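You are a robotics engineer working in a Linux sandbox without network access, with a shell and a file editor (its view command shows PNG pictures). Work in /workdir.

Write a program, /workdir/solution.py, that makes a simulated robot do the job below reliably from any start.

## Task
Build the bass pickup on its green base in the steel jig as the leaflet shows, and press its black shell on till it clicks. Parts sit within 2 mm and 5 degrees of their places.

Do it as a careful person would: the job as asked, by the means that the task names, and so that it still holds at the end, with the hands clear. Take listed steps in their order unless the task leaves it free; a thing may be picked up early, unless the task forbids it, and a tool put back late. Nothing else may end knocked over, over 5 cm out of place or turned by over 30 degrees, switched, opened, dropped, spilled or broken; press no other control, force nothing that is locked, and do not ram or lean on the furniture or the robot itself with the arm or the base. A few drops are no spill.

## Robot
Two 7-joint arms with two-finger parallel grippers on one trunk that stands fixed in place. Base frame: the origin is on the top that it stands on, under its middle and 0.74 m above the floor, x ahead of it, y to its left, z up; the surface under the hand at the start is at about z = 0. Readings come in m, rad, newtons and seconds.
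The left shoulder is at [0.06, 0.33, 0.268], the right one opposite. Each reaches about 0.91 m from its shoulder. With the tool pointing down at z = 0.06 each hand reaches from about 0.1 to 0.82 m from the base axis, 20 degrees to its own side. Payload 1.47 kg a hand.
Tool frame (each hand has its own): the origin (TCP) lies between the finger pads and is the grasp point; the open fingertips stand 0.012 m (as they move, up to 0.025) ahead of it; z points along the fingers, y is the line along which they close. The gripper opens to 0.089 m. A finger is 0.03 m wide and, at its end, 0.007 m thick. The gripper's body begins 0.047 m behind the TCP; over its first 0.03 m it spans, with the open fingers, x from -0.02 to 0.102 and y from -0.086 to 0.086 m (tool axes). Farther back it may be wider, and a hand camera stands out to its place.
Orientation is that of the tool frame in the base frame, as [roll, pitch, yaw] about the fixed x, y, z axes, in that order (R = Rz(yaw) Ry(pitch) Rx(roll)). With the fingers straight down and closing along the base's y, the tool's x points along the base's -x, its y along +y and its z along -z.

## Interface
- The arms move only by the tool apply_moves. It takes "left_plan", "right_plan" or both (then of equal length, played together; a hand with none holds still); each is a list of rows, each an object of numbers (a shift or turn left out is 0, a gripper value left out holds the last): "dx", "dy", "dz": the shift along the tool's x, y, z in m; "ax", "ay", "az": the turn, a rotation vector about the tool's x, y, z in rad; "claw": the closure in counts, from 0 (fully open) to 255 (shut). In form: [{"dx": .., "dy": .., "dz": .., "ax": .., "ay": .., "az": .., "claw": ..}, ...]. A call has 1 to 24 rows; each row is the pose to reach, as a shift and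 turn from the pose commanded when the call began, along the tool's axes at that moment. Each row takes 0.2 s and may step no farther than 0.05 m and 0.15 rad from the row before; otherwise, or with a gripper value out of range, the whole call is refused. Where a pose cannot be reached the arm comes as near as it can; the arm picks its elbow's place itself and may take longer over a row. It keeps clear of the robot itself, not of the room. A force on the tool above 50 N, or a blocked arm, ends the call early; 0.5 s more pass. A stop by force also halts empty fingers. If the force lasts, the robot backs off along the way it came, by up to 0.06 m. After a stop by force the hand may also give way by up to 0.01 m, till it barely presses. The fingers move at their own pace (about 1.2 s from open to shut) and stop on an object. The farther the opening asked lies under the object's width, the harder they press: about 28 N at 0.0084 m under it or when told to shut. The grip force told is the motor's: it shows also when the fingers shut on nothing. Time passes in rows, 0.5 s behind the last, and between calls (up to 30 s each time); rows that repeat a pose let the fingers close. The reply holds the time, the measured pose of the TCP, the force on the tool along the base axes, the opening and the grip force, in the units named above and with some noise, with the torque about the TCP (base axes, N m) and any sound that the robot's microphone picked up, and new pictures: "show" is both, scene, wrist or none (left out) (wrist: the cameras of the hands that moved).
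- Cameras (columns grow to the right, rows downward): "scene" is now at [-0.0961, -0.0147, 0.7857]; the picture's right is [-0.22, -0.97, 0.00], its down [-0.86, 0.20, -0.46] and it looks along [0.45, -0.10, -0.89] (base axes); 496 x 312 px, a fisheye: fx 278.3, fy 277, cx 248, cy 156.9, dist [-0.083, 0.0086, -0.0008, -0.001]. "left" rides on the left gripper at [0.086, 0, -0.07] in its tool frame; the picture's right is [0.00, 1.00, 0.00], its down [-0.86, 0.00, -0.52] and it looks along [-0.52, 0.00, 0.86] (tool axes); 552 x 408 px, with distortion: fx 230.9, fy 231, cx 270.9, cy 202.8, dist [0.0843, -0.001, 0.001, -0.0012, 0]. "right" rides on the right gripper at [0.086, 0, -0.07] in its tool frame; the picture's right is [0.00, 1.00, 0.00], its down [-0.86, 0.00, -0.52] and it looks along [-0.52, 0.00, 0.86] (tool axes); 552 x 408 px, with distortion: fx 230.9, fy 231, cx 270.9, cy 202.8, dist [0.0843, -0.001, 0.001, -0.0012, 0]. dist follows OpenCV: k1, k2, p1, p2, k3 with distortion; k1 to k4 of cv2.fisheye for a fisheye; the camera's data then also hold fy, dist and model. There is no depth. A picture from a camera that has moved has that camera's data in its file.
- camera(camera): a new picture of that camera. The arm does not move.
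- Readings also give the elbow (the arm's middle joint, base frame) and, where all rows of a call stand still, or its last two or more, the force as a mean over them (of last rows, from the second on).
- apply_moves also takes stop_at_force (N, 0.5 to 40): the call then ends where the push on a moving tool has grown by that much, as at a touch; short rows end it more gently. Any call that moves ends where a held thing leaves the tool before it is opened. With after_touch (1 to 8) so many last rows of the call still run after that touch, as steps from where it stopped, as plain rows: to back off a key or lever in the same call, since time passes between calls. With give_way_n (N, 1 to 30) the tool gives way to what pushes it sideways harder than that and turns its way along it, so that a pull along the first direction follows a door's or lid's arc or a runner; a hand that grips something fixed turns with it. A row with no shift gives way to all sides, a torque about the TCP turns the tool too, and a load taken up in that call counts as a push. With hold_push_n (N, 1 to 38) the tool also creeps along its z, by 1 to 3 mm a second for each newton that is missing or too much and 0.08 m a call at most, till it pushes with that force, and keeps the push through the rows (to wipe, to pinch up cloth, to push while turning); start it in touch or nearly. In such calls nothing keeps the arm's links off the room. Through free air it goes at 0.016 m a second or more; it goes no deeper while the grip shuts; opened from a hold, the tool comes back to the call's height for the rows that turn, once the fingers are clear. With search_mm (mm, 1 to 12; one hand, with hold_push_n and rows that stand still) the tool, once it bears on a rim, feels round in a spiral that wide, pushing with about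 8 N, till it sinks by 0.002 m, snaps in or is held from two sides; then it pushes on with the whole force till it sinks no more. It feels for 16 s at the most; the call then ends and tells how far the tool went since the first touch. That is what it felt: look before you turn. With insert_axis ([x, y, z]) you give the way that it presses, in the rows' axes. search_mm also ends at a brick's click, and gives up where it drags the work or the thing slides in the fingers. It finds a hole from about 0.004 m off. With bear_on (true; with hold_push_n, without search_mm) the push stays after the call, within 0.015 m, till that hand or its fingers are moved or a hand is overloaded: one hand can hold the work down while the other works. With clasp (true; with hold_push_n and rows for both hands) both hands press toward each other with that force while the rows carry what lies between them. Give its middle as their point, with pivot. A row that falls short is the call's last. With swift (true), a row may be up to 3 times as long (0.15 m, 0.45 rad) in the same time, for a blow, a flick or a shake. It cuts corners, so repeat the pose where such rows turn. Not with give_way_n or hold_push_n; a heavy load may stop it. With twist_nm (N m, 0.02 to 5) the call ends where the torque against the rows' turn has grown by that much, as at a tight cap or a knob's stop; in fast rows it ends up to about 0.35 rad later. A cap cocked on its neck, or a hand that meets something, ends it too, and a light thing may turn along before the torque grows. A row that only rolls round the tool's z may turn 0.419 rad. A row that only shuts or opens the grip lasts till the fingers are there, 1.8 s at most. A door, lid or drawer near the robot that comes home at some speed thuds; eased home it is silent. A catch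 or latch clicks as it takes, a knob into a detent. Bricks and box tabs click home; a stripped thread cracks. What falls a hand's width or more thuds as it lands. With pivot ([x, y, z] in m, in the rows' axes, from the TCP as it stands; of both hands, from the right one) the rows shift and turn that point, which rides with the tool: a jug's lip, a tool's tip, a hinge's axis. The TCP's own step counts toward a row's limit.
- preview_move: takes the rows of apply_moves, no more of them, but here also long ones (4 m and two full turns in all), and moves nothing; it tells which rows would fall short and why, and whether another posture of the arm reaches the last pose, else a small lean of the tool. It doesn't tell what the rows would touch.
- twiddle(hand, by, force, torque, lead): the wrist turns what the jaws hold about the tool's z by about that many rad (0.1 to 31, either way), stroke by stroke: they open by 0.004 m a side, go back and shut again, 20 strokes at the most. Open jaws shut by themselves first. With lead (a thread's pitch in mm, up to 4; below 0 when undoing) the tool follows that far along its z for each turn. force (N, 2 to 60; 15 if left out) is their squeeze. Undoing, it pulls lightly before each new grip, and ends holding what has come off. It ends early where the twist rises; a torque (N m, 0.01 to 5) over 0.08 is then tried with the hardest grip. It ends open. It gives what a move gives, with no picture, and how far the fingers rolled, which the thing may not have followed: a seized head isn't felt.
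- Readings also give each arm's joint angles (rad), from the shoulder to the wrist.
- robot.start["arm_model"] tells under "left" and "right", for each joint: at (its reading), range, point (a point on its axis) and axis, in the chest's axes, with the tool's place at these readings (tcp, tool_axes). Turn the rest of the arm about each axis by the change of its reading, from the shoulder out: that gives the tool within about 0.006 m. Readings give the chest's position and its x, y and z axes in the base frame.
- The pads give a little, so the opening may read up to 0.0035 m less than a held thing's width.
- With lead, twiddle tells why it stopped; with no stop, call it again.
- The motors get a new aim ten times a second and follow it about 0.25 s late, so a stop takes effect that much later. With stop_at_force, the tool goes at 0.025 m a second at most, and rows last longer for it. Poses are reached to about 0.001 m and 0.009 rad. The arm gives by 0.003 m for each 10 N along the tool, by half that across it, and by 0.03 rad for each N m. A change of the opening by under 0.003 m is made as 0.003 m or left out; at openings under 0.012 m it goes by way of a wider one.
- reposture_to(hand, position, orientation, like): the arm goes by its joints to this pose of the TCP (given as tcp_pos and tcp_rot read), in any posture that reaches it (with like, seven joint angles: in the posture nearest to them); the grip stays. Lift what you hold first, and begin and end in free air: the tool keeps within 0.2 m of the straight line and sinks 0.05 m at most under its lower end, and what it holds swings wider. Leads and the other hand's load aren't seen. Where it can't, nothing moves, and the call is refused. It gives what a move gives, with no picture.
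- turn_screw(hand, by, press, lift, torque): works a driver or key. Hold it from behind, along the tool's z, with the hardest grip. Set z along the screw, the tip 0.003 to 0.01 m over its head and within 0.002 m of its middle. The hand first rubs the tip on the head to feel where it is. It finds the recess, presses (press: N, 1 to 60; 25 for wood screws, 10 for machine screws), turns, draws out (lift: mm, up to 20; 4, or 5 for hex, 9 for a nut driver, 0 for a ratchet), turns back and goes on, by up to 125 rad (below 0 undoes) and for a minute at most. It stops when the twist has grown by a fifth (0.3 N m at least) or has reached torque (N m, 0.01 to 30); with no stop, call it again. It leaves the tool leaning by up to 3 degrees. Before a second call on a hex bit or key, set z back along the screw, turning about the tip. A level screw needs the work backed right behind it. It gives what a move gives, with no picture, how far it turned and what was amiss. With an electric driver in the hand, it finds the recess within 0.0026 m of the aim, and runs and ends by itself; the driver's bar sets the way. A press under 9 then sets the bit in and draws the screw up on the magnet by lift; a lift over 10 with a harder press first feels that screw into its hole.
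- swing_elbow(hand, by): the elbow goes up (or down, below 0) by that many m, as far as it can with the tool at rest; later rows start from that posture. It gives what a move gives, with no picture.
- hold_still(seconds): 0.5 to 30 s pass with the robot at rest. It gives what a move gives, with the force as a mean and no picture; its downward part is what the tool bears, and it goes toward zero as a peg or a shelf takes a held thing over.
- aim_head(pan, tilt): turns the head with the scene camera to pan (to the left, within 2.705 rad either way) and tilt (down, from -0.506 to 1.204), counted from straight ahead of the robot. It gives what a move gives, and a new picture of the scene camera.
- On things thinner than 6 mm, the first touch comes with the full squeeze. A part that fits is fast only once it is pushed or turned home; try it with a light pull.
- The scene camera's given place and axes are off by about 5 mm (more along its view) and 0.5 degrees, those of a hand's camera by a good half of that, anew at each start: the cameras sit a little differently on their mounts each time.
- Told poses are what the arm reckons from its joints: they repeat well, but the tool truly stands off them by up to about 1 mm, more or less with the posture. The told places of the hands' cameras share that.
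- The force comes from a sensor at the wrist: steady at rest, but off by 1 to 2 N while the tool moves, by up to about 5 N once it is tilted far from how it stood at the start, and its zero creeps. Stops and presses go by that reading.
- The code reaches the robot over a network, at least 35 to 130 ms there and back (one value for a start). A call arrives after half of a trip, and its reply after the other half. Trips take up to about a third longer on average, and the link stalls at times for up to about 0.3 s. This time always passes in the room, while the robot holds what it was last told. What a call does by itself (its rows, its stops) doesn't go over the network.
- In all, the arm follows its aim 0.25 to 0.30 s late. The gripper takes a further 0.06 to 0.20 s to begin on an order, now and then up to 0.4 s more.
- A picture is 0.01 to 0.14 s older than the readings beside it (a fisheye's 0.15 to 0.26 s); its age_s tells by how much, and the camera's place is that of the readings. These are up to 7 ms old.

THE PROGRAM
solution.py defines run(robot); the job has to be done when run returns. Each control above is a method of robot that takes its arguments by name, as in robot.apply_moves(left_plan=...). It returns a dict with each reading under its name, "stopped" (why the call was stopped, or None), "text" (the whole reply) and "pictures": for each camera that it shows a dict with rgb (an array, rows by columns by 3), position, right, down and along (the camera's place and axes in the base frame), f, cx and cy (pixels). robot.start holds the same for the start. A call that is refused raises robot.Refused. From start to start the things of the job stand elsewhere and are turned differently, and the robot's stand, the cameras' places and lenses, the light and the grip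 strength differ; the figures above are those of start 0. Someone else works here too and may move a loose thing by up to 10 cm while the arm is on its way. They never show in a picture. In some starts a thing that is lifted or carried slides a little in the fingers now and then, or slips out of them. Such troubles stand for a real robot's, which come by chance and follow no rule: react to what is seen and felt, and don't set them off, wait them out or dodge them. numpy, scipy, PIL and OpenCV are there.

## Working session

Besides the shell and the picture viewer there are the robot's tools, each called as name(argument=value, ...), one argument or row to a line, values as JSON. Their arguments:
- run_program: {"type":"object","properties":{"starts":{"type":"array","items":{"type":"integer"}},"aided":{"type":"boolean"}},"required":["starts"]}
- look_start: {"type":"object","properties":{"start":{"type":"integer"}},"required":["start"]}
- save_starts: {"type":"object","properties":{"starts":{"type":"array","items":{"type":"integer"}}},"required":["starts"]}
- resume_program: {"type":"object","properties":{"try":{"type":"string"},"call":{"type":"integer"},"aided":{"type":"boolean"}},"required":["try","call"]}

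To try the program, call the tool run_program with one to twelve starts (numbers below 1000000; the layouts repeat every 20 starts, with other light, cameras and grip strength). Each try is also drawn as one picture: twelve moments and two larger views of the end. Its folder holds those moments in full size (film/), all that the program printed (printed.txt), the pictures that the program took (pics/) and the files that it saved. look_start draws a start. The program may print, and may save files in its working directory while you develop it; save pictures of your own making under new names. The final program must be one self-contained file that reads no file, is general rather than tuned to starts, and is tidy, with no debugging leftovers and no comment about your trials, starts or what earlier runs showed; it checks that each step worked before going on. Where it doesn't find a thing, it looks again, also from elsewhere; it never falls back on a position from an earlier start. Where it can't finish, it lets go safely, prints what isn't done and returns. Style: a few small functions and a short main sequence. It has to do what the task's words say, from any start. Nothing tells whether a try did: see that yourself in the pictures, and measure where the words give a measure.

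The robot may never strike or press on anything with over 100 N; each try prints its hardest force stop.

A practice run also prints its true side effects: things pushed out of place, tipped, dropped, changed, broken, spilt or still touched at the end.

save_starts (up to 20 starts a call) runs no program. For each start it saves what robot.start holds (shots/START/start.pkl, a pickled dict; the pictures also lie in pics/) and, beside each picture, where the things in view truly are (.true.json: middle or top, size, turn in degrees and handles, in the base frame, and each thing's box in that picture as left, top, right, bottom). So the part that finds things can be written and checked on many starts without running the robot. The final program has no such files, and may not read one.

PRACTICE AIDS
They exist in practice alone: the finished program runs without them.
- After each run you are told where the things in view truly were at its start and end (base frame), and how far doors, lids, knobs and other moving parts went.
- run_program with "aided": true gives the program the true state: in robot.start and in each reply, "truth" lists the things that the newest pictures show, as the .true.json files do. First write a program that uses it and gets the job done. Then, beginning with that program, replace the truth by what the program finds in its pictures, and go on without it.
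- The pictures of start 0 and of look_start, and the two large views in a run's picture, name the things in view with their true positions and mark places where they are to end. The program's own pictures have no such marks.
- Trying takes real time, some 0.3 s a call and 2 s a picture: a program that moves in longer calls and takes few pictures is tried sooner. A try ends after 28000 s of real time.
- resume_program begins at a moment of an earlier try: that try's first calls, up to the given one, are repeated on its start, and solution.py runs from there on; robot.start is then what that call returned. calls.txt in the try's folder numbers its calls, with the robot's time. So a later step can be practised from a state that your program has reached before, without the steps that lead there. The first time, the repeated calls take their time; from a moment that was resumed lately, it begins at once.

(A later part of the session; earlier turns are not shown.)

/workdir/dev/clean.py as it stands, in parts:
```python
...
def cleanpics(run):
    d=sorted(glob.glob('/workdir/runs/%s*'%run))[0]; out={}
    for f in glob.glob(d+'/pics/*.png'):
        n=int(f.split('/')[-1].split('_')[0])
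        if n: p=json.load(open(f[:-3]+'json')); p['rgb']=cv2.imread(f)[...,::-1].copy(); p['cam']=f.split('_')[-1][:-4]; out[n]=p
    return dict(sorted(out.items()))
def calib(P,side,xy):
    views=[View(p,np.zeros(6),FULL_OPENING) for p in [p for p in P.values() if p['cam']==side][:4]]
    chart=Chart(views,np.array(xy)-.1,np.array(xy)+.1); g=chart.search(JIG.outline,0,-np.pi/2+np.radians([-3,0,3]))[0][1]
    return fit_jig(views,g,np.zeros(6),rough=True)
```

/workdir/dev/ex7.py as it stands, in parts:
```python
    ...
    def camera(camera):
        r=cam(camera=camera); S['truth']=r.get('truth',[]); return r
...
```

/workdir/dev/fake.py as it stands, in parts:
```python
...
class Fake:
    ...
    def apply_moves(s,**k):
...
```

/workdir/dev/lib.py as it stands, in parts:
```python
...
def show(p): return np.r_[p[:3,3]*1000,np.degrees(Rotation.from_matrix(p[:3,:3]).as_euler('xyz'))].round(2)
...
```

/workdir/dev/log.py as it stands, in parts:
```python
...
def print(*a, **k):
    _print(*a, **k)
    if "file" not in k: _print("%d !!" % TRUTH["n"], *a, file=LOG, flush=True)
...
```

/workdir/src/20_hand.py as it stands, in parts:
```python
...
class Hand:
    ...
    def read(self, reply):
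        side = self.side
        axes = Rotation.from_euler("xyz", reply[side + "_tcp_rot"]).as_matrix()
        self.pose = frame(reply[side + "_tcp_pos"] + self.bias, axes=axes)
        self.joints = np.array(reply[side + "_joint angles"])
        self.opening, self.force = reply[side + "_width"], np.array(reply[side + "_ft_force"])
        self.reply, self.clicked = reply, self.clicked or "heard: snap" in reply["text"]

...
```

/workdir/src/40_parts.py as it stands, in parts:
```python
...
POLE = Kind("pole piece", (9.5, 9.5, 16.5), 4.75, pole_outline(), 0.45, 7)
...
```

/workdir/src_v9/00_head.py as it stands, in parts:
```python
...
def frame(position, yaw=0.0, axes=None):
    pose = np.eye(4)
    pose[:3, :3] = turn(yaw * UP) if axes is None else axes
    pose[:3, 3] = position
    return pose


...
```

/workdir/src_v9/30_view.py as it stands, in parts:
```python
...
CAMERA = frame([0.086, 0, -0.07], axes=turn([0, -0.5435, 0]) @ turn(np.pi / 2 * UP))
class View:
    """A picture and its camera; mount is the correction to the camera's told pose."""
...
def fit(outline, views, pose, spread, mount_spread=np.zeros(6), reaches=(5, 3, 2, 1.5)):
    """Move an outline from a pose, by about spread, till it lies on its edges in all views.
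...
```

View /workdir/tmp/a.png

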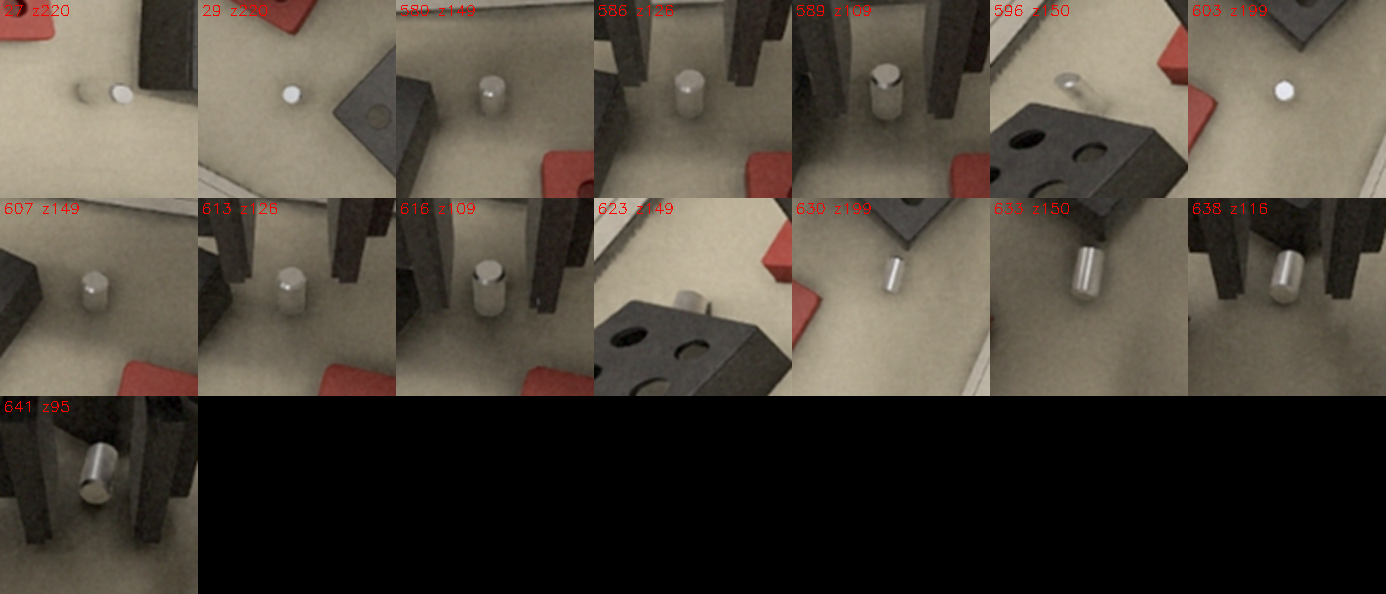

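```bash
cd /workdir/dev; python - <<'E'
from clean import *
P=cleanpics('066_start196')
met,jig,mount=calib(P,'right',(.291,.04)); print(met,show(jig),mount*1000)
for a,b,c in ((580,586,589),(607,613,616)):
    views=[View(P[a],mount,.089),View(P[b],mount,.0215)]
    print([show(View(P[n]).told@np.linalg.inv(CAMERA)) for n in (b,c)])
    for sz in (.001,.00005):
        pose,m,_=fit(POLE.outline,views,frame([.476,-.072,jig[2,3]]),np.array([.003,.003,sz,.002,.002,.0001]))
        print(sz,show(pose),m)
E
sed -n 95,152p ../src/30_view.py
```

```text
0.782281876574289 [289.41  40.32   0.    -0.14  -0.02 -89.43] [-1.51  -1.298  2.417  1.376  7.057 -3.693]
[array([ 473.56,  -71.2 ,   56.6 ,  179.95,    0.13, -179.98]), array([ 473.58,  -71.73,   39.23,  179.89,    0.15, -179.98])]
0.001 [474.43 -71.63   0.09   0.    -0.    -0.  ] 0.9705968515582816
5e-05 [474.47 -71.64   0.    -0.    -0.     0.  ] 0.9713880632788836
[array([ 474.25,  -71.57,   56.58,  179.95,    0.06, -164.8 ]), array([ 474.56,  -71.49,   39.33,  179.9 ,    0.08, -164.79])]
0.001 [474.63 -71.08   0.01   0.    -0.    -0.  ] 0.8261551682254206
5e-05 [474.64 -71.08   0.     0.    -0.    -0.  ] 0.825000087764423
        return self

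    def seen_from(self, eye):
        """The edges' points, and the ways along and across them."""
        radius, along, across = self.rows[:, 4:5], self.rows[:, 5:8], self.rows[:, 8:11]
        toward = eye - np.nan_to_num(self.rows[:, :3])
        facing = np.sum(toward * across, 1) > 0
        points = np.c_[self.rows[:, :2], np.where(facing, self.rows[:, 3], self.rows[:, 2])]
        side = unit(np.cross(along, toward))
        return points + radius * side, along, across + np.sign(radius) * side


def find_edges(view, outline, pose, reach):
    """For an outline at a pose in the camera's axes: its points, where their edges are seen within
    reach pixels, the picture's direction across each, and how far each can be trusted."""
    points, along, across = outline.seen_from(np.linalg.inv(pose)[:3, 3])
    at, ahead, beside = (view.pixels(carry(pose, points + 0.2 * MM * way)) for way in (0, along, across))
    normal = (ahead - at) @ [[0, 1], [-1, 0]]
    normal = unit(normal) * np.sign(np.sum(normal * (beside - at), 1, keepdims=True))
    offsets = np.arange(-reach - 1, reach + 1.01, 0.25)
    index, tone, sign = np.arange(len(at)), outline.rows[:, 11].astype(int), outline.rows[:, 12:]
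    profile = view.sample(at[:, None] + offsets[:, None] * normal[:, None])[index, :, tone]
    seen = ~np.isnan(profile).any(1)
    slope = (sign * (profile[:, 6:] - profile[:, :-6]))[seen]
    peak = 1 + np.argmax(slope[:, 1:-1] * np.exp(-0.5 * (offsets[4:-4] / reach) ** 2), 1)
    near = np.take_along_axis(slope, np.clip(peak[:, None] + np.arange(-3, 4), 0, slope.shape[1] - 1), 1)
    curve, tilt, strength = np.linalg.pinv(np.vander(np.arange(-3, 4) * 0.25, 3)) @ near.T
    nudge = -tilt / (2 * np.minimum(curve, -1e-9))
    edges = at[seen] + (offsets[peak + 3] + np.clip(nudge, -1, 1))[:, None] * normal[seen]
    return points[seen], edges, normal[seen], np.clip(strength / PLAIN[tone[seen]] - 0.3, 0, 1) * (np.abs(nudge) < 0.8)


def fit(outline, views, pose, spread, mount_spread=np.zeros(6), reaches=(5, 3, 2, 1.5)):
    """Move an outline from a pose, by about spread, till it lies on its edges in all views.
    Gives the new pose, the share of its edges met there, and the shift of the camera that helps."""
    spread, numbers = np.r_[spread, mount_spread], np.zeros(12)

    def poses(trial):
        step = trial * spread
        return [np.linalg.inv(stepped(view.camera, step[6:])) @ stepped(pose, step[:6]) for view in views]

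    def misses(trial):
        return np.concatenate([np.sum((view.pixels(carry(at, points)) - edges) * normal, 1)
                               for view, at, (points, edges, normal, _) in zip(views, poses(trial), found)])

    for reach in reaches:
        found = [find_edges(view, outline, at, reach) for view, at in zip(views, poses(numbers))]
        trust = np.concatenate([edges[3] for edges in found])
        miss, change = misses(numbers), np.zeros(12)
        rates = np.transpose([misses(numbers + 0.01 * way) - miss for way in np.eye(12)]) / 0.01
        for scale in reach * np.array([1, 0.6, 0.4, 0.3, 0.25]):
            weight = trust / (1 + ((miss + rates @ change) / scale) ** 2) ** 2
            change = -np.linalg.solve(rates.T * weight @ rates + np.eye(12), rates.T @ (weight * miss) + numbers)
        numbers = numbers + change
    met = trust @ (np.abs(miss + rates @ change) < 0.8) / max(len(trust), len(outline.rows) / 4)
    return stepped(pose, numbers[:6] * spread[:6]), met, numbers[6:] * spread[6:]
```

```bash
cd /workdir; python - <<'E'
import json,glob
F=sorted(glob.glob('runs/066_start196/pics/*.json'),key=lambda f:int(f.split('/')[-1].split('_')[0]))
F=[f for f in F if '/000_' not in f]
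L=[l for l in open('runs/066_start196/calls.txt') if 'camera' in l or 'aim_head' in l]
print(len(F),len(L))
for f,l in zip(F,L):
    if any('/%d_'%n in f for n in (586,589)): print(f,l.strip())
E
```

```text
164 164
runs/066_start196/pics/586_right.json 512 875.0 s camera
runs/066_start196/pics/589_right.json 515 877.7 s camera
```

```bash
cd /workdir; cat > solution.py <<'E'
import numpy as np
def run(robot):
    s = robot.start
    print(s["stopped"]); print(s["right_tcp_pos"], s["right_ft_force"], s["right_torque"], s["right_width"], s["right_joint angles"])
    print(robot.hold_still(seconds=1)["right_ft_force"])
    for k in range(3):
        r = robot.apply_moves(right_plan=[dict(dz=.001), dict(dz=.0015), dict(dz=.0015), dict(dz=.0015)], stop_at_force=6)
        print(r["stopped"], r["right_tcp_pos"], r["right_ft_force"], r["right_torque"])
    robot.camera(camera="scene")
E
```

```text
(no output)
```

resume_program(
  try="066_start196",
  call=514,
)

```text
start 196: the program ran to its end; ended at 878 s after 5 calls; force stops 0; side effects: bp cover is still touched; picture: runs/067_start196/film.png
truly, at the start (base frame, m): ferrite bar middle [0.213, 0.258, 0.018], turned -72.0 degrees; keeper bar middle [0.265, 0.275, 0.018], turned -72.0 degrees; keeper bar middle [0.317, 0.292, 0.018], turned -72.0 degrees; pickup coil middle [0.165, -0.049, 0.006], turned 124.0 degrees; pickup coil middle [0.275, -0.132, 0.006], turned -73.0 degrees; pole piece middle [0.476, -0.072, 0.008], turned 180.0 degrees; pole piece middle [0.398, 0.014, 0.008], turned 155.0 degrees; pole piece middle [0.306, 0.149, 0.008], turned 167.0 degrees; pole piece middle [0.268, 0.15, 0.008], turned 104.0 degrees; pickup shell middle [0.459, 0.0, 0.011], turned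 76.0 degrees; pole stand middle [0.416, -0.16, 0.006], turned -90.0 degrees; leaflet middle [0.619, -0.029, 0.133], turned -87.0 degrees; ribbed board middle [0.265, 0.275, 0.007], turned -72.0 degrees; pickup base middle [0.291, 0.04, 0.023], turned -90.0 degrees; scrap tray middle [0.366, 0.46, 0.014], turned -90.0 degrees
truly, at the end (base frame, m): keeper bar middle [0.279, 0.041, 0.018], turned -90.0 degrees; keeper bar middle [0.303, 0.041, 0.018], turned 90.0 degrees; pickup coil middle [0.279, 0.041, 0.028], turned -90.0 degrees; pickup coil middle [0.303, 0.041, 0.028], turned -90.0 degrees; pole piece middle [0.476, -0.072, 0.008], turned 180.0 degrees; pole piece middle [0.302, 0.032, 0.03], turned -136.0 degrees; pole piece middle [0.279, 0.032, 0.03], turned -135.0 degrees; pole piece middle [0.302, 0.05, 0.03], turned 164.0 degrees; pickup shell middle [0.46, 0.0, 0.013], turned 77.0 degrees; pole stand middle [0.416, -0.16, 0.006], turned -90.0 degrees; leaflet middle [0.619, -0.029, 0.133], turned -87.0 degrees; pickup base middle [0.291, 0.041, 0.023], turned -90.0 degrees; scrap tray middle [0.366, 0.46, 0.014], turned -90.0 degrees; ribbed board middle [0.265, 0.275, 0.007], turned -72.0 degrees; rusty plate middle [0.366, 0.85, 0.019], turned 0.0 degrees; plate rest middle [0.366, 0.85, 0.009], turned -90.0 degrees
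stopped in row 5 (right hand): the force on the tool changed by as much as was asked; the commanded pose now lies on the row's line, as far along as the tool got
[0.4754, -0.0712, 0.0394] [-0.3, -0.1, 1.0] [0.06, -0.02, 0.04] 0.0212 [0.503, 0.367, 0.052, 2.166, -0.024, 0.609, -2.571]
[-0.2, -0.1, 0.9]
None [0.4757, -0.0712, 0.0393] [-0.3, -0.5, 2.4] [0.08, -0.02, 0.04]
None [0.4767, -0.0715, 0.0392] [-0.6, -1.9, 5.9] [0.2, -0.08, 0.03]
None [0.4766, -0.0713, 0.0391] [-0.5, -2.1, 7.1] [0.23, -0.07, 0.03]
```

```bash
cd /workdir; cp tmp/solution_065.py solution.py
```

```text
(no output)
```

```bash
cd /workdir; cmp solution.py runs/066_start206/solution.py && cmp solution.py runs/065_start183/solution.py && echo "identical to the tested build"; grep -n -i -E "note\(|open\(|pickle|truth|debug|trial run|start [0-9]|sleep|TODO" solution.py; python - <<'E'
import ast,re,collections
s=open('solution.py').read(); t=ast.parse(s)
words=collections.Counter(re.findall(r'\w+',s))
names=[n.name for n in ast.walk(t) if isinstance(n,(ast.FunctionDef,ast.ClassDef))]+[x.id for n in t.body if isinstance(n,ast.Assign) for g in n.targets for x in ast.walk(g) if isinstance(x,ast.Name)]
print('unused:',[n for n in names if words[n]<2 and n not in('run','__init__')])
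E
cat runs/06[56]_start*/printed.txt | sed -E 's/the (keeper bar|ferrite bar|coil|lying pole piece|pole piece)/X/; s/\[.*//' | sort | uniq -c; grep -l "not in the fingers" runs/06[56]_start*/printed.txt | wc -l; grep -l "no longer" runs/06[56]_start*/printed.txt | wc -l
```

```text
identical to the tested build
unused: []
      1 X has shifted in the fingers
      4 X is no longer at 
      5 X is no longer under the hand
      8 X is not in the fingers
      2 the fingers missed X
5
7
```

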